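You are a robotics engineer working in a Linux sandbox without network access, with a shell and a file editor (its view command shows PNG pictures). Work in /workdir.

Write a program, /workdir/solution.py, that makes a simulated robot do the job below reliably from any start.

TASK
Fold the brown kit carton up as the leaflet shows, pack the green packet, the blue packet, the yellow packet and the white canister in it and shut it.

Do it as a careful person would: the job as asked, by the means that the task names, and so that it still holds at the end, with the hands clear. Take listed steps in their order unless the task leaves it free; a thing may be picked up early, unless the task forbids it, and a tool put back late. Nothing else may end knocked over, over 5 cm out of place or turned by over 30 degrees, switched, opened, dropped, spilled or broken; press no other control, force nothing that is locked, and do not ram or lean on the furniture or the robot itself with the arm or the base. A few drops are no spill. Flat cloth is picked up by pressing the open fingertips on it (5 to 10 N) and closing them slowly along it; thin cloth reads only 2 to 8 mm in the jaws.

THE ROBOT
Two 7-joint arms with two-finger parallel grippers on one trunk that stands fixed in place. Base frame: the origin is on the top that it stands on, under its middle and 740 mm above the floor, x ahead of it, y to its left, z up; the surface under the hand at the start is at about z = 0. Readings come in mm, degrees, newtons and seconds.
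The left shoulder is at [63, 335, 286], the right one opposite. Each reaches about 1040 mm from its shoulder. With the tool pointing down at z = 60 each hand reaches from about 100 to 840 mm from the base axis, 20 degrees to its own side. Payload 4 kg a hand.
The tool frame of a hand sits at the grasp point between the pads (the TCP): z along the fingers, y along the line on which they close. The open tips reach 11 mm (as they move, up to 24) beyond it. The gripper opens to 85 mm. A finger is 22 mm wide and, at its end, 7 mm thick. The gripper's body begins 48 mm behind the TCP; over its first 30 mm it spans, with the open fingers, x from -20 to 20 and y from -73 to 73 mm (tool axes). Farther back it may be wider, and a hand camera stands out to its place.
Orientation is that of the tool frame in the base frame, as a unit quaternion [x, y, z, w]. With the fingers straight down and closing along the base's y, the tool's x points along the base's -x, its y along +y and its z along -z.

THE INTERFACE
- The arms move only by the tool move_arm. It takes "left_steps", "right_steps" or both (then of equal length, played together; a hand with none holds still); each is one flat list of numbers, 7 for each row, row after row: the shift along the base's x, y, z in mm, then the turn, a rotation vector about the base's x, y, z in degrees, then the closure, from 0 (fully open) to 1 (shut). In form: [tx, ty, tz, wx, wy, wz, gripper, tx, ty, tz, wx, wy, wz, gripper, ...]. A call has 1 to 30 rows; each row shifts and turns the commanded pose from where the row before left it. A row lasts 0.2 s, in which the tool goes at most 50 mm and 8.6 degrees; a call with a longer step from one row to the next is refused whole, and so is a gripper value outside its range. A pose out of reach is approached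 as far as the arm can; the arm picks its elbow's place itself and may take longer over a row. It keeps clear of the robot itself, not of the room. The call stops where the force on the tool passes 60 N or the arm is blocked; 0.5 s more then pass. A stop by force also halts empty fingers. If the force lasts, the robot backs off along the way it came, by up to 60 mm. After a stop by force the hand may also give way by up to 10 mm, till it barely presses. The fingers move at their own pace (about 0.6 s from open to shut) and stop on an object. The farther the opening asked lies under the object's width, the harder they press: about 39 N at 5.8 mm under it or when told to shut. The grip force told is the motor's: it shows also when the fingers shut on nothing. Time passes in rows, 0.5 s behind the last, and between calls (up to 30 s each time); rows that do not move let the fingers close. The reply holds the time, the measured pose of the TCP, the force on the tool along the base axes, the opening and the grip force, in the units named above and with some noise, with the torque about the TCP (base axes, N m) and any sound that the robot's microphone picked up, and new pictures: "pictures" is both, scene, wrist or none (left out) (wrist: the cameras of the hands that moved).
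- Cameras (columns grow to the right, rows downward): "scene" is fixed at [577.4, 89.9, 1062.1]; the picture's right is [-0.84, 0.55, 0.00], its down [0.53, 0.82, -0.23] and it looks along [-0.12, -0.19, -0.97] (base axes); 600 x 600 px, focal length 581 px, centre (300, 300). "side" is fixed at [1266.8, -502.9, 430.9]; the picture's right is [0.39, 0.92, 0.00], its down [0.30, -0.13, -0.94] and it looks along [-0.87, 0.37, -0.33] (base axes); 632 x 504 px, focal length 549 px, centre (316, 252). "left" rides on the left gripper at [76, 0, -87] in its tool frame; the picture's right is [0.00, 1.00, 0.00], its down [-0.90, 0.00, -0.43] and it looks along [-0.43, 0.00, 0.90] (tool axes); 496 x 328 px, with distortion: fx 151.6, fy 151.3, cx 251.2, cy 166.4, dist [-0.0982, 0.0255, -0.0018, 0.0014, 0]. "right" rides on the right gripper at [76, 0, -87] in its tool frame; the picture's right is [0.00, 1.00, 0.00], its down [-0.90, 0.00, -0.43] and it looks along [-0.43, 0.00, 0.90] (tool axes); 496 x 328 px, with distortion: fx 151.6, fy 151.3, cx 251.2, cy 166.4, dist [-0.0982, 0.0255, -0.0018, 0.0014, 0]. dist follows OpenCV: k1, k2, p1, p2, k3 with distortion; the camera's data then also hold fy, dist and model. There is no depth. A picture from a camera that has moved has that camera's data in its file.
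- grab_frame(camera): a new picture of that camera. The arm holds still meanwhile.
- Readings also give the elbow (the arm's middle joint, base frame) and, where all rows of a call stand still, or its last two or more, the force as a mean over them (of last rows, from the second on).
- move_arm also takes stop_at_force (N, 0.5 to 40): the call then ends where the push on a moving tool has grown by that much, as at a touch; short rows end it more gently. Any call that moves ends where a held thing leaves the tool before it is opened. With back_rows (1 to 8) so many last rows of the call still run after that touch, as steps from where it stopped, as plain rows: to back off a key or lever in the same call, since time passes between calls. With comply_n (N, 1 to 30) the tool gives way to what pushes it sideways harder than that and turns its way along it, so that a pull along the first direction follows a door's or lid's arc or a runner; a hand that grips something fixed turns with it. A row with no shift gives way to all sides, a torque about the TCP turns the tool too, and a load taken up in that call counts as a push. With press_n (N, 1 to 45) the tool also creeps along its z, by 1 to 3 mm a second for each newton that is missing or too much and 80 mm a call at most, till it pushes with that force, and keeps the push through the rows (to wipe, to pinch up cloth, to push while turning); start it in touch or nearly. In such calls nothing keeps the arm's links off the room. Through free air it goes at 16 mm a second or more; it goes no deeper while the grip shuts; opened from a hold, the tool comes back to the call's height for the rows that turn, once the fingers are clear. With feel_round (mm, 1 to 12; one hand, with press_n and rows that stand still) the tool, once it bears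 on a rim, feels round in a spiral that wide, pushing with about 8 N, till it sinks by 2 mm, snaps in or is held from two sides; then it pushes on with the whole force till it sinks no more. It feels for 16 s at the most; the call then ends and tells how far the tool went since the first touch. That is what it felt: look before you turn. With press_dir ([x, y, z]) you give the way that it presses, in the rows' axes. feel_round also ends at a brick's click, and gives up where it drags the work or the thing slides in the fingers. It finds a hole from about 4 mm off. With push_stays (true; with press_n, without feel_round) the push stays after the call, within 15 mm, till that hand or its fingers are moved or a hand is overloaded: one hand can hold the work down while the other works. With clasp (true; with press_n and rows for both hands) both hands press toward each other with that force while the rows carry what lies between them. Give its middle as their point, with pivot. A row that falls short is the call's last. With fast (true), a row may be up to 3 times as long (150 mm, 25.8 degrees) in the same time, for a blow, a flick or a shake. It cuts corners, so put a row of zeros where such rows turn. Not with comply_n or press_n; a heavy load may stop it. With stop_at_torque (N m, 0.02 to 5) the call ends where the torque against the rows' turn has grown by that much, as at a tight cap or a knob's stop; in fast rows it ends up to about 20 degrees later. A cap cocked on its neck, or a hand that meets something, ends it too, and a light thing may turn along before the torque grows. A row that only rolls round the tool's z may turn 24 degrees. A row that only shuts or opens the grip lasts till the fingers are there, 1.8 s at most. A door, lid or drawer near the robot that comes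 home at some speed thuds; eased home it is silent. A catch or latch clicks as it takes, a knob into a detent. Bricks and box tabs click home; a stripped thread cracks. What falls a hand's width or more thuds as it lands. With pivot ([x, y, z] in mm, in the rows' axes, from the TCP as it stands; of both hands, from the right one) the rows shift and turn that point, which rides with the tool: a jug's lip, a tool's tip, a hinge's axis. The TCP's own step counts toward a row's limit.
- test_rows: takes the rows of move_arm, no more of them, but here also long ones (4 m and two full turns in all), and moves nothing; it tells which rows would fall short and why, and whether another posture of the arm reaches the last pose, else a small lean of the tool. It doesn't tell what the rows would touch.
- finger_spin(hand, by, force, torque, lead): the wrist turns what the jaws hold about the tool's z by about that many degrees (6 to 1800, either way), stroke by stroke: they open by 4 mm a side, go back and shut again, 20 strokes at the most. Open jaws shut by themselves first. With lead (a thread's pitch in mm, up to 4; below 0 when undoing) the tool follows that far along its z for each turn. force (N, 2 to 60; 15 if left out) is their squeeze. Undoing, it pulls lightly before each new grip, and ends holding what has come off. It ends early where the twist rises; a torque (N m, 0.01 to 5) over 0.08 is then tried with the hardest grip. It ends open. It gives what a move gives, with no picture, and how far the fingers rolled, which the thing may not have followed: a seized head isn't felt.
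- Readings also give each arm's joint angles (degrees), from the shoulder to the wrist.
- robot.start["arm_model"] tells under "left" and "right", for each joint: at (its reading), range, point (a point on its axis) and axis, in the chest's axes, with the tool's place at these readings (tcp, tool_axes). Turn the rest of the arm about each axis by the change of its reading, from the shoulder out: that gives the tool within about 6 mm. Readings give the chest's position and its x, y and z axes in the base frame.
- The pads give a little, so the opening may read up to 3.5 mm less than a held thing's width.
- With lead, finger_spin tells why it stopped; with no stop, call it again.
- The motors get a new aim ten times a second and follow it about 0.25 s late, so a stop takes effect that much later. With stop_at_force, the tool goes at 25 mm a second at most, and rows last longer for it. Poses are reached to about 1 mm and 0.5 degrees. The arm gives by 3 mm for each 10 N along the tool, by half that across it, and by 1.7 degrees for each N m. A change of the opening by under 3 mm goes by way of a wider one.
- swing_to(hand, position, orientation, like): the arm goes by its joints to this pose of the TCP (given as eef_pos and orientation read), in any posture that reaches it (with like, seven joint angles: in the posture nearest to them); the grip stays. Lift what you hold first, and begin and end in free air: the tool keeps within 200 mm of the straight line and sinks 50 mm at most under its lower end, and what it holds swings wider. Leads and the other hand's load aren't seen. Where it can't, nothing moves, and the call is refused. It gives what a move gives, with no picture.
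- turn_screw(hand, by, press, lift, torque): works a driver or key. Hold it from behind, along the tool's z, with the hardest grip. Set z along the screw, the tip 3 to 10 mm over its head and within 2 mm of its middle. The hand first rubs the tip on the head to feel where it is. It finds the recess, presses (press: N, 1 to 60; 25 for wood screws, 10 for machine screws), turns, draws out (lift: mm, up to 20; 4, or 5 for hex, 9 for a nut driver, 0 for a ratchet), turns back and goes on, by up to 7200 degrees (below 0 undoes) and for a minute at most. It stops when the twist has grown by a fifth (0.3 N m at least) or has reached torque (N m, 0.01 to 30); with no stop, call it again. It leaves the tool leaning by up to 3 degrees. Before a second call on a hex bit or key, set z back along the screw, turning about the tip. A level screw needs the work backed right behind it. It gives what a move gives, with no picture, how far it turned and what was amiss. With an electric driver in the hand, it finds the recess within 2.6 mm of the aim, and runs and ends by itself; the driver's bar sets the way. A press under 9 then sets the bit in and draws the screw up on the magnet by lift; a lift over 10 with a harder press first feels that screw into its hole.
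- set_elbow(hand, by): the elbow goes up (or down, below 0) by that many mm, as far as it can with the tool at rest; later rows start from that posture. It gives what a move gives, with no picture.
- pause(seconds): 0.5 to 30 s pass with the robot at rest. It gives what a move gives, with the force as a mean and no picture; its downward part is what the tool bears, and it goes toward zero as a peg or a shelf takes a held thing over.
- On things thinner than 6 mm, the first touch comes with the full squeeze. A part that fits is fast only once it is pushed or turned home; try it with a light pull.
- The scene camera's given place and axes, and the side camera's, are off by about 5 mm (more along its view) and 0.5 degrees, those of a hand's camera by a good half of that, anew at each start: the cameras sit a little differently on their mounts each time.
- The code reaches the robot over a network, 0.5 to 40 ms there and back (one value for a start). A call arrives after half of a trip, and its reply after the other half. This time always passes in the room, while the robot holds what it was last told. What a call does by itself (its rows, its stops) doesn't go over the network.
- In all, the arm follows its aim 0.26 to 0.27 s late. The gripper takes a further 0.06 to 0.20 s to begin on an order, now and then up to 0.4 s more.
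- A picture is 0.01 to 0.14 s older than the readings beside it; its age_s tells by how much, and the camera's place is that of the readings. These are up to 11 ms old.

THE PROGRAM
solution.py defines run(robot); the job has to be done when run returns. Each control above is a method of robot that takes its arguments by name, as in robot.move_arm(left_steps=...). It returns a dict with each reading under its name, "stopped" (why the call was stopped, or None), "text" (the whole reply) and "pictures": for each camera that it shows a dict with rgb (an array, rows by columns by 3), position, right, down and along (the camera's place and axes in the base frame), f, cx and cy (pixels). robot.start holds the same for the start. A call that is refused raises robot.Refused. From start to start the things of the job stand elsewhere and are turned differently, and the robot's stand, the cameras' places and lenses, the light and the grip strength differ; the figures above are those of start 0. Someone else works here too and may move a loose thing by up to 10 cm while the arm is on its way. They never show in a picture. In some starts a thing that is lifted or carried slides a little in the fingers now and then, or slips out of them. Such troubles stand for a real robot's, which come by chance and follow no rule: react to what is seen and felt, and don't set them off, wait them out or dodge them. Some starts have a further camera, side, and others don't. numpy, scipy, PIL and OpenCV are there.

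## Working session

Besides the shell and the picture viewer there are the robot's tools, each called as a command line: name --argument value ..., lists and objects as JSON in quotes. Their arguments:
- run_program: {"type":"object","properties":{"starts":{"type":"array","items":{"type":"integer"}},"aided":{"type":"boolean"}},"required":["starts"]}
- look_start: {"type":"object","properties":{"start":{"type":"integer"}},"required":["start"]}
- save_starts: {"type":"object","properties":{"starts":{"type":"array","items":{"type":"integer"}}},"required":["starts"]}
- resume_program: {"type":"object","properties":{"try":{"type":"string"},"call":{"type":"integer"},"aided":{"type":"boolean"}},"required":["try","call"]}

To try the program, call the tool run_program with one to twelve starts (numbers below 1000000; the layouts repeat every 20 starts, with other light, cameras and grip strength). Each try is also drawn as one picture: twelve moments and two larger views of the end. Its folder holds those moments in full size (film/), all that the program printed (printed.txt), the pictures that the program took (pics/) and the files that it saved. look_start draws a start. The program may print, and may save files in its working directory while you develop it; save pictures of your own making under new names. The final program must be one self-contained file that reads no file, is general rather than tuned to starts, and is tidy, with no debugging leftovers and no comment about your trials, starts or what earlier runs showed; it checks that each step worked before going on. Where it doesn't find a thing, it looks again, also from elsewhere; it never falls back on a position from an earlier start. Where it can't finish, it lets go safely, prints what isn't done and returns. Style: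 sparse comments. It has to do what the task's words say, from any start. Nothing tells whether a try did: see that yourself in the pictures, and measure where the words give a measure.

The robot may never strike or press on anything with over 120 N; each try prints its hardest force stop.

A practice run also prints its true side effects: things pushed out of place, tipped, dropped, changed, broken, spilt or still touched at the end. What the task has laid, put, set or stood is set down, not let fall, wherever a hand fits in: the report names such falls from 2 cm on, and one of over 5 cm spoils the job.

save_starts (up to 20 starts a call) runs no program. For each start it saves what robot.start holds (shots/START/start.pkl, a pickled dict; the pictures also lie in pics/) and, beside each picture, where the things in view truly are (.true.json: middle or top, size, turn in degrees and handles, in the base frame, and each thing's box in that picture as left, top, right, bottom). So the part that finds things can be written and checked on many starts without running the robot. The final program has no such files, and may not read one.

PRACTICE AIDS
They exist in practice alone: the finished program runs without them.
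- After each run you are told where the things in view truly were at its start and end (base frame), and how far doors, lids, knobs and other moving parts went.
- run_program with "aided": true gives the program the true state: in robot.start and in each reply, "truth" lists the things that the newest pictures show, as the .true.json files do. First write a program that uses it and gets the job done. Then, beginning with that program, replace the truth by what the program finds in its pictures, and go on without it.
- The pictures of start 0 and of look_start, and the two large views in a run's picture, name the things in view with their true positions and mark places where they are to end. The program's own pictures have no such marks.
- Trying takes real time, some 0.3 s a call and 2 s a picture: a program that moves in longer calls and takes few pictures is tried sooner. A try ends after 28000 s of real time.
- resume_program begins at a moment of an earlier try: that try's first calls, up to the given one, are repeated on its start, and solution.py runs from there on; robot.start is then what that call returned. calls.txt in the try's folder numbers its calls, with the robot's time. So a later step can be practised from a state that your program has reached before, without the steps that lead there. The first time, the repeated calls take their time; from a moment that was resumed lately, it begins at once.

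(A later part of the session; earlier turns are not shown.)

```bash
cd /workdir; for s in 300 306; do awk '/^STEP 8/{f=1} /^STEP 9/{f=0} f' runs/058_start$s/log.txt | grep -v "things\|  !.*changed by" | sed 's/q3 [^ ]* q6 [^ ]*//; s/front\|move_arm//' | cut -c1-160 | head -36; echo; done
```

```text
STEP 8 call 258 t=518 real=730 locking the  wall
  262 528s look a0.96 [437. -66.  29.] err [ 0.3 -0.8 -0.1]
      do 263 r [-28.3  -5.1   5.9] F [-11.  -1.  41.] w0.0  fr=50.2 to=30.2 in=1.4 [0. 2. 1.]
  272 538s look a0.98 [436. -63.  29.] err [0.3 0.6 0.1] to=29/30
  engage right left Press F [-8. -5. 40.]
      do 273 l [179.8   0.   62.7] F [1. 0. 0.] w62.5  oF [-8. -0. 40.] fr=50.2 to=30.2 in=1.4 [-0. -1.  1.]
      do 276 l [53.3  1.  50.5] F [1. 2. 4.] w63.1  oF [-8. -0. 40.] fr=91.2 to=61.4 in=16.4 [-0. -1.  1.]
      do 279 l [52.9 -0.1 21.6] F [-0. -0.  3.] w39.6  oF [-10.  -1.  40.] fr=90.5 to=88.5 in=41.0 [-0. -1.  1.]
      do 282 l [57.3  0.  17.8] F [-1. -0.  4.] w32.1  oF [-9. -1. 39.] fr=88.3 to=97.0 in=45.8 [-0. -1.  1.]
      do 285 l [63.4 -0.  16.2] F [-4. -1.  2.] w21.5  oF [-8. -1. 39.] fr=88.8 to=94.4 in=65.8 [ 1. -1.  1.]
      do 289 l [65.  -0.  16.7] F [-7. 11. 30.] w18.9  oF [-7. -1. 39.] fr=88.7 to=84.8 in=80.0 [ 1. -1.  1.]
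      do 292 l [66.5  0.2 17.1] F [0. 1. 9.] w15.3  oF [-8.  0. 38.] fr=88.9 to=76.1 in=93.7 [ 1. -1.  1.]
      do 295 l [57.8  0.9 15.4] F [ 1. -0. -0.] w32.0  oF [-8. -1. 39.] fr=89.7 to=69.9 in=107.2 [ 1. -1.  1.]
      do 298 l [69.6  0.9 14.1] F [3. 0. 1.] w9.3  oF [-7. -1. 39.] fr=90.0 to=71.2 in=108.9 [ 1. -0.  1.]
      do 302 l [69.5 -0.1 11.1] F [-0.  5. 17.] w9.6  oF [-7. -1. 38.] fr=90.0 to=79.9 in=100.6 [ 1. -0.  1.]
      do 305 l [69.5 -0.1 11.1] F [ 2. -1. -0.] w9.6  oF [-6. -1. 38.] fr=90.0 to=79.9 in=100.6 [ 1. -0.  1.]
      do 308 l [58.9  0.7 15.7] F [-0. -0. -0.] w31.6  oF [-7. -0. 39.] fr=89.5 to=79.6 in=99.4 [ 1. -0.  1.]
      do 311 l [69.8  0.9 12.9] F [ 3. -2.  0.] w9.0  oF [-7. -1. 37.] fr=90.0 to=80.3 in=100.2 [ 1. -0.  1.]
      do 315 l [69.9 -1.   7.9] F [ 0.  4. 12.] w9.0  oF [-6. -1. 38.] fr=89.8 to=80.4 in=100.1 [ 2. -1.  1.]
      do 318 l [70.  -0.7  7.8] F [ 2. -4. -2.] w9.0  oF [-7.  0. 38.] fr=89.8 to=80.4 in=100.1 [ 2. -1.  1.]
      do 322 l [ 67.6  -0.1 110.5] F [ 0.  1. -0.] w49.9  oF [-6. -0. 38.] fr=89.5 to=80.2 in=98.9 [ 2. -1.  1.]
PRINT Setback: the tabs did not click home
  334 597s look a0.98 [436. -64.  29.] err [-0.1 -0.9  0.1] fr=90/90 to=46/80 in=109/99 s+=90/89 e++=85/90 s-=88/89 e+-=85/90 e--=93/89
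  337 610s look a0.99 [436. -62.  29.] err [ 0.2  1.1 -0. ] to=54/80 in=115/99 e--=90/89
      do 338 r [-27.6   7.    6. ] F [-10.   0.  37.] w0.0  fr=89.5 to=80.2 in=98.9 [ 1. -2.  1.]
  347 624s look a0.97 [437. -64.  29.] err [-0.6 -1.1  0. ]
  engage right left Press F [-8. -3. 36.]
      do 348 l [142.7  -0.8  50.2] F [-0. -0.  1.] w62.3  oF [-9.  0. 35.] fr=89.5 to=80.2 in=98.9 [1. 1. 1.]
      do 351 l [62.1 -0.4 43.3] F [-0.  0. -0.] w62.3  oF [-8.  0. 36.] fr=89.5 to=80.2 in=98.9 [1. 1. 1.]
      do 354 l [54.5  0.1 20.5] F [-1.  0. -0.] w39.6  oF [-8. -0. 37.] fr=89.5 to=80.1 in=99.0 [1. 1. 1.]
      do 357 l [58.6 -0.5 15.2] F [-0. -0. -0.] w31.8  oF [-9.  0. 36.] fr=89.5 to=80.1 in=99.0 [1. 1. 1.]
      do 360 l [69.8  0.5 13.4] F [ 3. -4. -2.] w9.2  oF [-8. -0. 36.] fr=89.8 to=80.4 in=100.1 [1. 1. 1.]
      do 364 l [69.7 -1.1  8.8] F [ 1.  3. 13.] w9.0  oF [-6. -0. 36.] fr=89.8 to=80.5 in=100.0 [2. 2. 1.]
      do 367 l [69.8 -1.1  8.7] F [ 5. -3. -1.] w9.0  oF [-7. -0. 36.] fr=89.8 to=80.5 in=100.0 [2. 2. 1.]
      do 370 l [59.5 -0.8 15.5] F [-0. -0. -0.] w31.5  oF [-6. -1. 36.] fr=89.5 to=80.3 in=98.8 [2. 2. 1.]
      do 373 l [70.1 -0.8 14.1] F [ 4. -2.  0.] w9.2  oF [-8.  1. 36.] fr=89.9 to=80.9 in=99.6 [2. 2. 1.]

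STEP 8 call 270 t=530 real=712 locking the  wall
  274 540s look a0.97 [395. -12.  20.] err [-0.3 -0.7  0.5]
      do 275 r [-28.6  -4.7   6. ] F [-9. -2. 37.] w0.1  fr=50.0 to=31.8 in=1.4 [0. 1. 1.]
  284 553s look a0.97 [395. -11.  19.] err [ 0.3 -0.   0.4]
  engage right left Press F [-6. -4. 37.]
      do 285 l [180.8   1.5  61. ] F [ 0. -0.  0.] w62.2  oF [-8. -3. 37.] fr=50.0 to=31.8 in=1.4 [-0.  0.  1.]
      do 288 l [54.7 -0.7 48.6] F [ 2. -0.  3.] w62.9  oF [-7. -3. 37.] fr=90.9 to=67.9 in=12.5 [ 1. -0.  1.]
  ! 291  ['stopped in row 10 (left hand): the held thing left the tool; the commanded pose is now the measured one']
      do 292 l [54.5  0.2 20.6] F [-2.  1.  2.] w39.8  oF [-9. -2. 40.] fr=90.5 to=98.4 in=32.4 [-0.  0.  1.]
      do 295 l [58.9  0.  15.9] F [-2.  2.  3.] w31.9  oF [-10.  -2.  41.] fr=90.5 to=98.5 in=46.7 [1. 1. 1.]
      do 298 l [63.8 -0.2 15.1] F [-6. -0.  1.] w22.2  oF [-8. -2. 40.] fr=88.7 to=96.1 in=63.3 [1. 1. 1.]
      do 302 l [64.8 -0.5 14.8] F [-10.   9.  30.] w21.3  oF [-8. -2. 39.] fr=88.8 to=92.4 in=68.6 [2. 0. 1.]
      do 305 l [64.9 -0.6 14.8] F [-5.  1.  7.] w21.3  oF [-7. -2. 39.] fr=88.8 to=91.6 in=69.7 [2. 0. 1.]
      do 308 l [59.5 -0.3 16. ] F [ 1.  0. -1.] w32.1  oF [-6. -2. 40.] fr=87.8 to=87.7 in=58.0 [2. 0. 1.]
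      do 311 l [65.4 -0.2 15. ] F [-4.  1.  1.] w20.7  oF [-6. -2. 40.] fr=88.7 to=88.5 in=74.3 [2. 0. 1.]
      do 315 l [66.5 -0.5 15. ] F [-7.  9. 31.] w19.0  oF [-7. -2. 39.] fr=88.7 to=84.1 in=81.0 [ 3. -0.  1.]
      do 318 l [66.6 -0.6 15.1] F [-2.  3.  7.] w19.0  oF [-4. -2. 39.] fr=88.7 to=83.4 in=82.0 [ 3. -0.  1.]
      do 321 l [59.8 -0.3 14.7] F [1. 0. 3.] w32.6  oF [-6. -2. 39.] fr=87.4 to=80.2 in=66.8 [ 3. -0.  1.]
      do 324 l [71.1  0.  14.9] F [ 3. -2. -5.] w9.3  oF [-6. -2. 39.] fr=90.0 to=71.5 in=108.6 [ 3. -0.  1.]
  ! 328  ['heard: click, click']
      do 328 l [71.  -1.9  5.2] F [ 2.  1. 10.] w9.3  oF [-6. -2. 38.] fr=89.6 to=82.3 in=98.2 [ 3. -0.  1.]
      do 331 l [71.3 -0.8  7.6] F [ 6. -4. -9.] w9.3  oF [-5. -2. 40.] fr=89.6 to=82.2 in=98.3 [3. 1. 2.]
      do 335 l [ 67.7   0.7 109.6] F [ 0.  0. -1.] w50.5  oF [-6. -2. 39.] fr=89.5 to=82.0 in=97.1 [3. 1. 1.]
  346 616s look a0.98 [396. -10.  19.] err [-1.3  0.5  0.3] fr=90/90 to=90/82 in=90/97 s+=89/89 e++=90/90 s-=89/89 e+-=90/90
```

```bash
cd /workdir; for s in 214 303 318 301; do awk '/^STEP 8/{f=1} /^STEP 9/{f=0} f' runs/058_start$s/log.txt | grep -v "things\|  !.*changed by\|look\|engage" | sed 's/q3 [^ ]* q6 [^ ]*//; s/oF \[[^]]*\]//; s/ \[[^]]*\]$//; s/front\|move_arm//' | cut -c4-130 | sed -n 4,18p; echo; done; awk '/^STEP 8/{f=1} f' runs/058_start214/log.txt | grep -v "things\|  !.*changed by" | sed 's/q3 [^ ]* q6 [^ ]*//; s/oF \[[^]]*\]//; s/ \[[^]]*\]$//' | cut -c1-130 | sed -n 22,36p
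```

```text
   do 311 l [54.4 -0.4 50.4] F [ 1. -1.  5.] w63.1   fr=91.3 to=58.7 in=19.1
 314 
   do 315 l [54.4 -1.1 21.9] F [-1.  0.  3.] w39.2   fr=88.3 to=74.6 in=58.3
   do 318 l [59.1 -1.2 18. ] F [ 1. -1.  3.] w30.1   fr=87.8 to=78.2 in=69.0
   do 321 l [69.  -1.2 16.8] F [ 2. -2. -0.] w9.3   fr=90.1 to=70.6 in=109.6
   do 325 l [69.5 -2.7 10.3] F [ 1.  2. 16.] w9.3   fr=90.0 to=72.5 in=107.7
   do 328 l [69.9 -2.1 10.1] F [ 4. -5. -0.] w9.3   fr=90.0 to=72.7 in=107.5
   do 331 l [58.9  0.2 16. ] F [ 3. -1. -2.] w32.9   fr=87.2 to=56.2 in=90.3
   do 334 l [70.  -0.2 14.6] F [ 4. -2. -3.] w9.3   fr=90.3 to=66.4 in=113.5
   do 338 l [70.2 -1.2 12.1] F [ 1.  6. 18.] w9.3   fr=90.2 to=68.7 in=111.3
   do 341 l [70.2 -1.2 12.1] F [ 5. -4.  0.] w9.3   fr=90.2 to=68.9 in=111.1
   do 344 l [59.4 -0.6 16.2] F [ 2. -1.  1.] w32.4   fr=87.5 to=58.0 in=88.7
   do 347 l [70.3 -0.6 14.7] F [ 4. -1. -2.] w9.2   fr=90.2 to=65.9 in=113.9
   do 351 l [70.7 -2.2  9.8] F [ 3.  4. 14.] w9.3   fr=90.1 to=67.8 in=112.1
   do 354 l [70.7 -2.   9.8] F [ 5. -5.  0.] w9.3   fr=90.1 to=68.0 in=111.9

   do 398 r [54.6  0.6 49.7] F [ 1. -1.  5.] w63.4   fr=91.3 to=57.3 in=22.5
   do 401 r [53.9  0.7 20.3] F [-1.  1.  2.] w39.4   fr=90.6 to=76.2 in=56.7
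   do 404 r [58.2 -0.4 16.1] F [-1.  0.  1.] w32.1   fr=87.8 to=81.6 in=64.5
   do 407 r [69.6 -0.3 15.7] F [ 2.  1. -2.] w9.0   fr=90.0 to=71.8 in=108.3
   do 411 r [69.6  0.9 12. ] F [ 0. -5. 19.] w9.0   fr=90.0 to=74.7 in=105.6
   do 414 r [69.6  0.9 12. ] F [1. 2. 1.] w9.0   fr=90.0 to=75.0 in=105.3
   do 417 r [58.6 -0.1 15.5] F [-1.  0. -1.] w31.3   fr=89.7 to=74.0 in=104.9
   do 420 r [69.8 -0.5 12.8] F [ 3.  2. -1.] w8.9   fr=90.0 to=74.5 in=105.8
   do 424 r [70.   0.1 11.6] F [ 1. -8. 20.] w8.9   fr=90.0 to=75.8 in=104.5
   do 427 r [70.   0.2 11.6] F [ 4.  0. -1.] w8.9   fr=90.0 to=75.9 in=104.4
   do 430 r [58.7 -0.6 15.9] F [ 0. -1.  0.] w31.7   fr=89.6 to=74.8 in=104.1
   do 433 r [70.3 -0.3 13.6] F [ 4.  1. -0.] w9.2   fr=90.0 to=75.2 in=105.1
   do 437 r [70.3  1.   9.6] F [ 2. -5. 18.] w9.2   fr=90.0 to=76.2 in=104.1
   do 440 r [70.3  0.7  9.6] F [ 3.  5. -1.] w9.2   fr=89.9 to=76.3 in=104.0
   do 444 r [ 69.9  -1.6 110.6] F [-1. -1.  0.] w50.4   fr=89.6 to=75.7 in=103.2

   do 284 l [64.7 -0.1 44.5] F [ 2. -0.  2.] w65.0   fr=91.1 to=53.4 in=6.2
   do 287 l [57.  -2.3 27.7] F [3. 0. 9.] w46.6   fr=89.6 to=67.4 in=9.4
   do 290 l [61.1 -2.2 22.9] F [ 3. -1.  7.] w43.8   fr=83.7 to=80.2 in=10.3
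   do 293 l [65.3 -2.  20.9] F [-1. -3.  4.] w41.9   fr=82.4 to=88.7 in=10.2
   do 297 l [66.8 -2.3 11.7] F [-2.  4. 17.] w37.6   fr=85.5 to=91.2 in=23.9
   do 300 l [68.1 -1.  15.4] F [-1. -1.  3.] w34.9   fr=85.6 to=92.5 in=18.0
 303 
   do 304 l [62.3 -1.1 16.9] F [ 4. -1.  5.] w39.2   fr=89.7 to=86.1 in=12.2
   do 307 l [67.3 -0.5 15.8] F [-3. -1.  4.] w34.7   fr=86.5 to=93.3 in=15.5
   do 311 l [67.3 -1.2 11.7] F [-1.  9. 23.] w35.2   fr=87.3 to=96.8 in=16.7
   do 314 l [67.2 -1.2 12.2] F [-1. -0.  3.] w35.2   fr=87.3 to=96.8 in=15.9
 317 
   do 318 l [60.4 -1.7 16.6] F [ 2. -2.  4.] w39.1   fr=87.9 to=88.2 in=12.6
 321 
   do 322 l [66.  -1.5 19. ] F [-2. -2.  5.] w34.5   fr=85.4 to=90.0 in=15.4

   do 301 l [54.8  0.1 50.6] F [ 2. -0.  4.] w63.6   fr=91.2 to=62.9 in=14.5
   do 304 l [53.5  0.  22.7] F [-1. -0.  5.] w39.5   fr=90.6 to=98.0 in=29.5
   do 307 l [56.4 -0.4 18.6] F [1. 0. 6.] w32.7   fr=90.6 to=98.3 in=41.7
   do 310 l [63.3 -0.3 17.3] F [-3. -1.  2.] w21.2   fr=88.7 to=96.3 in=63.0
   do 314 l [63.7 -0.6 17.3] F [-3.  9. 28.] w20.7   fr=88.8 to=93.7 in=66.7
   do 317 l [64.  -0.5 17.3] F [-4.  1.  8.] w20.7   fr=88.8 to=93.1 in=67.5
   do 320 l [58.2  0.2 16. ] F [-1.  1.  2.] w32.1   fr=88.0 to=90.0 in=55.2
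   do 323 l [64.4 -0.  15.4] F [-3. -2. -2.] w19.8   fr=88.7 to=87.9 in=75.1
   do 327 l [65.3 -0.2 15.3] F [-2. 10. 26.] w18.9   fr=88.7 to=84.7 in=80.1
   do 330 l [65.6 -0.4 15.3] F [-2.  1.  4.] w18.4   fr=88.7 to=83.0 in=82.5
   do 333 l [58.9  0.4 15.9] F [-0. -1. -2.] w32.3   fr=87.3 to=80.4 in=66.1
   do 336 l [66.1  0.2 14.6] F [-4.  0. -2.] w18.0   fr=88.7 to=80.5 in=86.5
   do 340 l [66.9 -0.3 14.5] F [-2.  8. 24.] w16.9   fr=88.8 to=77.8 in=90.8
   do 343 l [67.2 -0.3 14.4] F [-3.  1.  4.] w15.9   fr=88.9 to=76.0 in=93.7
   do 347 l [ 68.4  -0.1 110.4] F [-0.  1.  1.] w50.5   fr=51.9 to=55.1 in=53.2

      do 358 l [ 67.2  -0.5 111.3] F [-1.  0.  0.] w50.0   fr=51.9 to=43.4 in=67.5
PRINT Setback: the tabs did not click home
  368 672s look a0.96 [500. -27.  46.] err [ 1.1 -0.6 -0.4] fr=56/52 to=5/43 in=106/68 e+-=73/87 e--=82/88
  371 686s look a0.95 [499. -26.  46.] err [ 0.4  0.3 -0.2] e++=92/87
      do 372 r [-25.5  -0.3   6.2] F [-10.   1.  33.] w0.0  fr=51.8 to=43.4 in=67.5
  381 700s look a0.98 [500. -26.  46.] err [-0.2 -0.  -0.3] fr=53/52 to=22/43 in=91/68 e--=85/88
  engage right left Press F
      do 382 l [143.3   0.6  52. ] F [ 0.  1. -1.] w62.0   fr=51.8 to=43.4 in=67.5
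      do 385 l [63.6 -0.3 42.4] F [-1. -0. -0.] w62.7   fr=60.6 to=43.2 in=67.3
      do 388 l [54.8  0.  19.4] F [-1.  1.  2.] w38.1   fr=88.0 to=45.3 in=92.2
      do 391 l [59.4 -0.1 17.3] F [-0.  3.  5.] w29.0   fr=88.6 to=46.7 in=102.4
      do 394 l [69.  -0.2 14.9] F [ 0. -3.  0.] w9.1   fr=90.4 to=61.9 in=117.7
      do 398 l [69.2 -0.3 14.4] F [-1.  7. 24.] w9.1   fr=90.2 to=65.3 in=114.5
      do 401 l [69.2 -0.3 14.4] F [1. 1. 5.] w9.1   fr=90.2 to=65.8 in=114.1
      do 404 l [58.9  0.6 15.1] F [1. 2. 0.] w31.4   fr=87.2 to=58.1 in=90.2
```

```bash
cd /workdir; wc -l src/*.py dev/*; cat src/p1_geo.py src/p2_arm.py
```

```text
   185 src/p1_geo.py
   191 src/p2_arm.py
   370 src/p3_see.py
   272 src/p4_paths.py
   177 src/p5_move.py
   720 src/p6_job.py
     8 dev/build.py
   122 dev/dbg.py
    26 dev/e1.py
    20 dev/e10.py
    16 dev/e11.py
    32 dev/e12.py
    26 dev/e13.py
    15 dev/e14.py
    24 dev/e2.py
    18 dev/e3.py
     4 dev/e4.py
    28 dev/e5.py
     5 dev/e6.py
     9 dev/e7.py
    15 dev/e8.py
    24 dev/e9.py
     6 dev/ed.py
    84 dev/kin.py
    12 dev/lay.py
     4 dev/lg.sh
   103 dev/lib0.py
    17 dev/mk.py
    46 dev/off.py
   122 dev/prim.py
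    11 dev/ts.py
    16 dev/ts2.py
    31 dev/tst.py
    30 dev/tv.py
    16 dev/tv2.py
    26 dev/viz.py
    32 dev/x1.py
    12 dev/x_lock.py
    24 dev/x_mom.py
  2899 total
"""Fold the kit carton up, pack the three packets and the canister in it and shut it.

Lengths are in mm and angles in degrees. The carton's frame lies in the middle of its base,
with x toward the front wall and z up.
"""
import itertools
import re
from collections import namedtuple

import cv2
import numpy as np
from scipy.optimize import least_squares
from scipy.spatial.transform import Rotation

X, Y, Z = np.eye(3)
HANDS = ("left", "right")
SIGNS = (1, -1)


class Setback(Exception):
    """A step did not work, and may be tried again."""


class GiveUp(Exception):
    """The job cannot be finished."""


# ---------------------------------------------------------------- geometry

def vec(*values):
    return np.array(values, float)


def sin(deg):
    return np.sin(np.radians(deg))


def cos(deg):
    return np.cos(np.radians(deg))


def atan(y, x):
    return np.degrees(np.arctan2(y, x))


def wrap(deg):
    return (deg + 180) % 360 - 180


def norm(v):
    return np.linalg.norm(v, axis=-1)


def turn(axis, deg):
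    """Rotation about a unit axis; deg may be an array."""
    k = np.cross(np.eye(3), axis)
    deg = np.asarray(deg, float)[..., None, None]
    return np.eye(3) + sin(deg) * k + (1 - cos(deg)) * (k @ k)


def pose(rotation, point):
    T = np.eye(4)
    T[:3, :3], T[:3, 3] = rotation, point
    return T


def shift(offset):
    return pose(np.eye(3), offset)


def about(point, axis, deg):
    rotation = turn(axis, deg)
    return pose(rotation, point - rotation @ point)


def on_table(x, y, yaw):
    return pose(turn(Z, yaw), (x, y, 0))


def apply(T, points):
    return np.asarray(points, float) @ T[:3, :3].T + T[:3, 3]


def at_height(points, z):
    return np.column_stack([np.asarray(points, float)[:, :2], np.full(len(points), z)])


def rectangle(x0, x1, y0, y1):
    return vec((x0, y0), (x1, y0), (x1, y1), (x0, y1))


def hull(points):
    return cv2.convexHull(np.asarray(points, np.float32)[:, :2].copy())[:, 0].astype(float)


def outside(polygon, points):
    """Distance of points from a convex, anticlockwise polygon; negative inside."""
    along = np.roll(polygon, -1, 0) - polygon
    d = np.asarray(points, float)[..., None, :2] - polygon
    t = np.clip((d * along).sum(-1) / (along * along).sum(-1), 0, 1)
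    within = (along[:, 0] * d[..., 1] - along[:, 1] * d[..., 0] >= 0).all(-1)
    return np.where(within, -1, 1) * norm(d - t[..., None] * along).min(-1)


# ---------------------------------------------------------------- the carton and the things

CARD, CREASE_Z, WALL = 3.1, 1.6, 49.2
Panel = namedtuple("Panel", "parent crease out outline")


def cut_blank():
    def across(*half):
        return list(half) + [(x, -y) for x, y in half[::-1]]

    panels = {
        "base": (None, (0, 0), X, across((71.5, 91.5), (-71.5, 91.5))),
        "front": ("base", (71.5, 0), X, across((120.7, 93), (71.5, 93))),
        "top": ("front", (120.7, 0), X, across((127.5, 90), (120.7, 90))),
        "inner": ("top", (127.5, 0), X, across((175, 38), (178, 39), (178, 67), (175, 68), (175, 87), (127.5, 90))),
        "back": ("base", (-71.5, 0), -X, across((-71.5, 93), (-120.6, 93))),
        "lid": ("back", (-120.6, 0), -X, across((-120.6, 87), (-254, 87))),
        "flap": ("lid", (-254, 0), -X, across((-254, 82), (-294.5, 70))),
    }
    wing = (-126.5, 87), (-130, 97), (-138, 106), (-150, 115.5), (-171.5, 127), (-231, 127.5), (-245.5, 87)
    for s in SIGNS:
        panels["side", s] = ("base", (0, s * 91.5), s * Y, rectangle(-68.3, 68.3, s * 91.5, s * 140.7))
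        panels["wing", s] = ("lid", (-203, s * 87), s * Y, [(x, s * y) for x, y in wing])
        for end, tip in ((1, 126), (-1, 123.7)):
            ear = (68.3, 95.5), (tip, 95.5), (tip, 128.5), (tip - 18, 138), (68.3, 138)
            panels["ear", end, s] = (("side", s), (end * 68.3, s * 117), end * X, [(end * x, s * y) for x, y in ear])
    return {name: Panel(parent, vec(*crease, CREASE_Z), out, vec(*outline))
            for name, (parent, crease, out, outline) in panels.items()}


PANELS = cut_blank()


class Carton:
    """Where the carton lies and how far each crease is bent."""

    def __init__(self, place, bends=()):
        self.place = vec(*place)
        self.bends = {**dict.fromkeys(PANELS, 0.0), **dict(bends)}
        self.frame = on_table(*place)

    def moved(self, place):
        return Carton(place, self.bends)

    def bent(self, bends):
        return Carton(self.place, {**self.bends, **bends})

    def panel_frames(self):
        frames = {None: self.frame}
        for name, p in PANELS.items():
            frames[name] = frames[p.parent] @ about(p.crease, (p.out[1], -p.out[0], 0), self.bends[name])
        return frames

    def slabs(self):
        """For each panel, the corners of its lower and its upper face."""
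        frames = self.panel_frames()
        return {name: np.stack([apply(frames[name], at_height(p.outline, z)) for z in (0.1, CARD)])
                for name, p in PANELS.items()}

    def corners(self):
        return np.vstack([slab[1] for slab in self.slabs().values()])


THING_HEIGHT = 18
Thing = namedtuple("Thing", "length width slot")
THINGS = {
    "green packet": Thing(54, 38, (-30, 29)),
    "blue packet": Thing(54, 38, (-30, -29)),
    "yellow packet": Thing(45, 30, (29, 29)),
    "white canister": Thing(30, 30, (27, -29)),
}

# The leaflet is a slanted board on a stand; it faces its frame's -y.
BOARD = vec((-210, -96, 0), (210, -96, 0), (210, 45, 265), (-210, 45, 265))
STAND = rectangle(-210, 210, -96, 96)


def leaflet_distance(leaflet, points):
    x, y, z = np.moveaxis(apply(np.linalg.inv(leaflet), points), -1, 0)
    faces = np.stack([np.abs(x) - 210, -0.883 * (y + 96) + 0.470 * z, y - 96, z - 265], -1)
    return np.where(faces.max(-1) > 0, norm(np.maximum(faces, 0)), faces.max(-1))


# ---------------------------------------------------------------- the arms

UPPER_ARM, FOREARM, HAND = 421.0, 314.4, 311.0
TIP = 24.0
SWIVELS = vec(0, 25, -25, 50, -50)
HAND_BALLS = vec(
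    (0, 0, 10, 14), (0, 25, -30, 18), (0, -25, -30, 18), (0, 45, -60, 25), (0, -45, -60, 25), (0, 0, -90, 42),
    (0, 0, -140, 46), (0, 0, -195, 48), (0, 0, -250, 52), (78, 0, -90, 24), (58, 28, -152, 22), (58, -28, -152, 22),
    (-48, 0, -115, 26))
FOREARM_AT, UPPER_ARM_AT = np.linspace(0, 1, 7)[:, None], np.linspace(0.14, 0.82, 6)[:, None]
RADII = np.r_[HAND_BALLS[:, 3], [62] * len(FOREARM_AT), [64] * len(UPPER_ARM_AT)]
JOINT_LOW, JOINT_HIGH = vec(-175, -126, -175, 8, -175, -117, -175), vec(175, 126, 175, 145, 175, 117, 175)
MAST = vec((0, 0, 20, 50), (55, 0, 90, 38), (-60, 0, 90, 38), (-150, 0, 850, 75),
           *[(14 - 0.21 * z, 0, z, 45) for z in range(110, 800, 75)])


def upright(camera_side):
    """Tool axes with the fingers straight down."""
    return np.column_stack([camera_side, np.cross(-Z, camera_side), -Z])


class Arm:
    """A shoulder-elbow-wrist arm. Its angles q are the joint readings with like signs on both sides."""

    def __init__(self, start, hand):
        self.side = 1 if hand == "left" else -1
        self.signs = vec(-self.side, 1, self.side, 1, self.side, 1, self.side)
        joints = vec(*start["arm_model"][hand]["point"]) + start["chest position"]
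        self.shoulder = vec(*joints[0, :2], joints[1, 2])
        self.column = vec(*[(*self.shoulder[:2], z, 55) for z in np.linspace(30, self.shoulder[2], 5)])

    def solve(self, T, swivel):
        """Angles for poses T with the third joint at swivel; NaN where they are out of reach."""
        R = T[..., :3, :3]
        d = T[..., :3, 3] - HAND * R[..., 2] - self.shoulder
        with np.errstate(invalid="ignore"):
            q4 = np.degrees(np.arccos((norm(d) ** 2 - UPPER_ARM ** 2 - FOREARM ** 2) / (2 * UPPER_ARM * FOREARM)))
            aside = FOREARM * sin(q4) * sin(swivel)
            ahead = np.sqrt(norm(d[..., :2]) ** 2 - aside ** 2)
        q1 = wrap(atan(d[..., 1], d[..., 0]) - atan(aside, ahead))
        q2 = atan(ahead, d[..., 2]) - atan(FOREARM * sin(q4) * cos(swivel), UPPER_ARM + FOREARM * cos(q4))
        W = np.swapaxes(turn(Z, q1) @ turn(Y, q2) @ turn(Z, swivel) @ turn(Y, q4), -1, -2) @ R
        wrist = (atan(W[..., 1, 2], W[..., 0, 2]), atan(norm(W[..., :2, 2]), W[..., 2, 2]),
                 atan(-W[..., 2, 1], W[..., 2, 0]))
        return np.stack(np.broadcast_arrays(q1, q2, swivel, q4, *wrist), -1)

    def links(self, q):
        """Elbow, wrist, tool point and tool axes."""
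        q = np.moveaxis(q, -1, 0)
        upper = turn(Z, q[0]) @ turn(Y, q[1])
        fore = upper @ turn(Z, q[2]) @ turn(Y, q[3])
        axes = fore @ turn(Z, q[4]) @ turn(Y, q[5]) @ turn(Z, q[6] + 180)
        elbow = self.shoulder + UPPER_ARM * upper[..., 2]
        wrist = elbow + FOREARM * fore[..., 2]
        return elbow, wrist, wrist + HAND * axes[..., 2], axes

    def balls(self, q):
        return self.balls_on(*self.links(q))

    def balls_on(self, elbow, wrist, point, axes):
        """Centres of the balls that stand for hand, forearm and upper arm."""
        elbow, wrist, point = elbow[..., None, :], wrist[..., None, :], point[..., None, :]
        return np.concatenate([point + HAND_BALLS[:, :3] @ np.swapaxes(axes, -1, -2),
                               wrist + FOREARM_AT * (elbow - wrist),
                               elbow + UPPER_ARM_AT * (self.shoulder - elbow)], -2)

    def tool_pose(self, q):
        _, _, point, axes = self.links(q)
        return pose(axes, point)

    def poised(self, bearing, radius, z, roll=0):
        """Angles with the tool pointing down, at a bearing from the shoulder."""
        out = turn(Z, bearing) @ X
        q = self.solve(pose(upright(out), self.shoulder * (1, 1, 0) + radius * out + z * Z), 0)
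        return np.r_[q[:6], roll]


def joint_margin(q):
    return (np.minimum(q - JOINT_LOW, JOINT_HIGH - q) * (1, 1, 1, 1.5, 1, 1, 1)).min(-1)


def ball_gaps(a, radii_a, b, radii_b):
    """The gap from each ball of a to the nearest ball of b."""
    squares = (a * a).sum(-1)[..., :, None] + (b * b).sum(-1)[..., None, :] - 2 * a @ np.swapaxes(b, -1, -2)
    return (np.sqrt(np.maximum(squares, 0)) - radii_b).min(-1) - radii_a


Way = namedtuple("Way", "score hand index q")


class Planner:
    """Rates paths by their room: degrees from the joint limits or mm from obstacles, whichever is less."""

    ENOUGH = 28

    def __init__(self, start):
        self.arms = {hand: Arm(start, hand) for hand in HANDS}
        self.fixed = np.vstack([MAST] + [arm.column for arm in self.arms.values()])
        self.feet = vec((0, 0), *[arm.shoulder[:2] for arm in self.arms.values()])
        self.leaflet, self.floor = None, 0
        self.chance = np.random.default_rng(0)

    def room(self, balls, obstacles=None):
        """How far each ball of an arm stays from everything else."""
        room = ball_gaps(balls, RADII, self.fixed[:, :3], self.fixed[:, 3])
        room[..., -3:] = np.inf
        if obstacles is not None:
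            room = np.minimum(room, ball_gaps(balls, RADII, obstacles[:, :3], obstacles[:, 3]))
        if self.leaflet is not None:
            room = np.minimum(room, leaflet_distance(self.leaflet, balls) - RADII - 10)
        return room

    def rate(self, hand, paths, obstacles=None):
        """Score, angles and balls of each path (an array of poses) in its best posture."""
        arm = self.arms[hand]
        q = arm.solve(paths[:, None], SWIVELS[:, None])
        balls = arm.balls(q)
        room = np.min([joint_margin(q), 1.3 * q[..., 5], self.room(balls, obstacles).min(-1)], 0)
        room = np.nan_to_num(room, nan=-99).min(-1)
        room[(np.abs(np.diff(q, axis=2)) > 150).any((2, 3))] = -99
        score = np.minimum(room, self.ENOUGH) - 0.05 * np.abs(SWIVELS) + 0.02 * arm.side * -SWIVELS
        best = np.arange(len(paths)), score.argmax(1)
        return score[best], q[best], balls[best]

    def one_hand(self, paths, obstacles, cost=0):
        ways = []
        for hand in HANDS:
            score, q, _ = self.rate(hand, paths, obstacles[hand])
            score = score - cost - 0.02 * np.nan_to_num(np.abs(q[:, :, [0, 6]]).max(1).sum(-1))
            ways.append(Way(score.max(), hand, score.argmax(), q[score.argmax()]))
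        return max(ways, key=lambda way: way.score)

    def two_hands(self, holds, works, together, costs):
        """The best pair of a holding and a working path; together lists the keys that are held at one time."""
        pairs = []
        for holder, worker in (HANDS, HANDS[::-1]):
            (hold_score, hold_q, a), (work_score, work_q, b) = self.rate(holder, holds), self.rate(worker, works)
            score = np.minimum.outer(hold_score, work_score)
            i, j = np.nonzero(score >= 0)
            if len(i):
                gap = ball_gaps(a[:, together[0]][i], RADII, b[:, together[1]][j], RADII).min((1, 2))
                score[i, j] = np.minimum(score[i, j], 1.5 * gap + 12)
            i, j = np.unravel_index((score - costs[holder]).argmax(), score.shape)
            pairs.append((Way(score[i, j] - costs[holder][i, j], holder, i, hold_q[i]),
                          Way(score[i, j], worker, j, work_q[j])))
        return max(pairs, key=lambda pair: pair[0].score)

    def route(self, hand, start, goal, obstacles):
        """Postures through which the arm swings clear of everything from start to goal."""
        arm = self.arms[hand]

        def room(q):
            balls = arm.balls(q)
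            return np.minimum(self.room(balls, obstacles), balls[..., 2] - RADII - self.floor)

        def legs(a, b):
            """The cost of straight swings, and how deep they cut into things. Near its ends a route may be tight."""
            q = np.linspace(*np.broadcast_arrays(a, b), 32)
            had = room(q)
            wanted = np.min([room(end) + 0.5 * np.abs(q - end).max(-1)[..., None] for end in (start, goal)], 0)
            lack = np.maximum(0, np.minimum(wanted, 40) - had - 2).max((0, -1))
            return lack + 0.005 * np.abs(q[-1] - q[0]).max(-1) + 0.5, (np.minimum(wanted, 10) - had).max((0, -1))

        routes = [(*legs(start, goal), [])]
        if routes[0][0] > 2:
            stops = self.stops_between(arm, start, goal)
            stops = stops[room(stops).min(-1) > 25]
            (out, out_cut), (home, home_cut) = legs(start, stops), legs(stops, goal)
            routes += zip(out + home, np.maximum(out_cut, home_cut), stops[:, None])
            if min(route[0] for route in routes) > 4 and len(stops):
                i, j = vec(*itertools.product(out.argsort()[:10], home.argsort()[:10])).astype(int).T
                cost, cut = legs(stops[i], stops[j])
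                routes += zip(out[i] + cost + home[j], np.max([out_cut[i], cut, home_cut[j]], 0), zip(stops[i], stops[j]))
        _, cut, stops = min(routes, key=lambda route: route[0])
        if cut > 18:
            raise Setback("the arm has no free way")
        return [start, *stops, goal]

    def stops_between(self, arm, start, goal):
        """Postures to try on the way: over both ends, drawn in toward the shoulder, and some at random."""
        stops = []
        for q in (start, goal):
            for offset in itertools.product((0, -90, 90), (0, -90, 90), (110, 230)):
                stop = arm.solve(shift(offset) @ arm.tool_pose(q), q[2])
                stops.append(stop if q[5] > 0 else np.r_[stop[:4], wrap(stop[4] + 180), -stop[5], wrap(stop[6] + 180)])
            stops += [arm.poised(q[0] + aside, 330, z, q[6]) for aside in (0, 30, -30) for z in (300, 450)]
        scatter = self.chance.normal(0, 1, (80, 7)) * (25, 25, 25, 25, 25, 30, 25)
        stops = np.vstack([stops, np.linspace(start, goal, len(scatter)) + scatter])
        return stops[np.nan_to_num(joint_margin(stops)) > 5]
```

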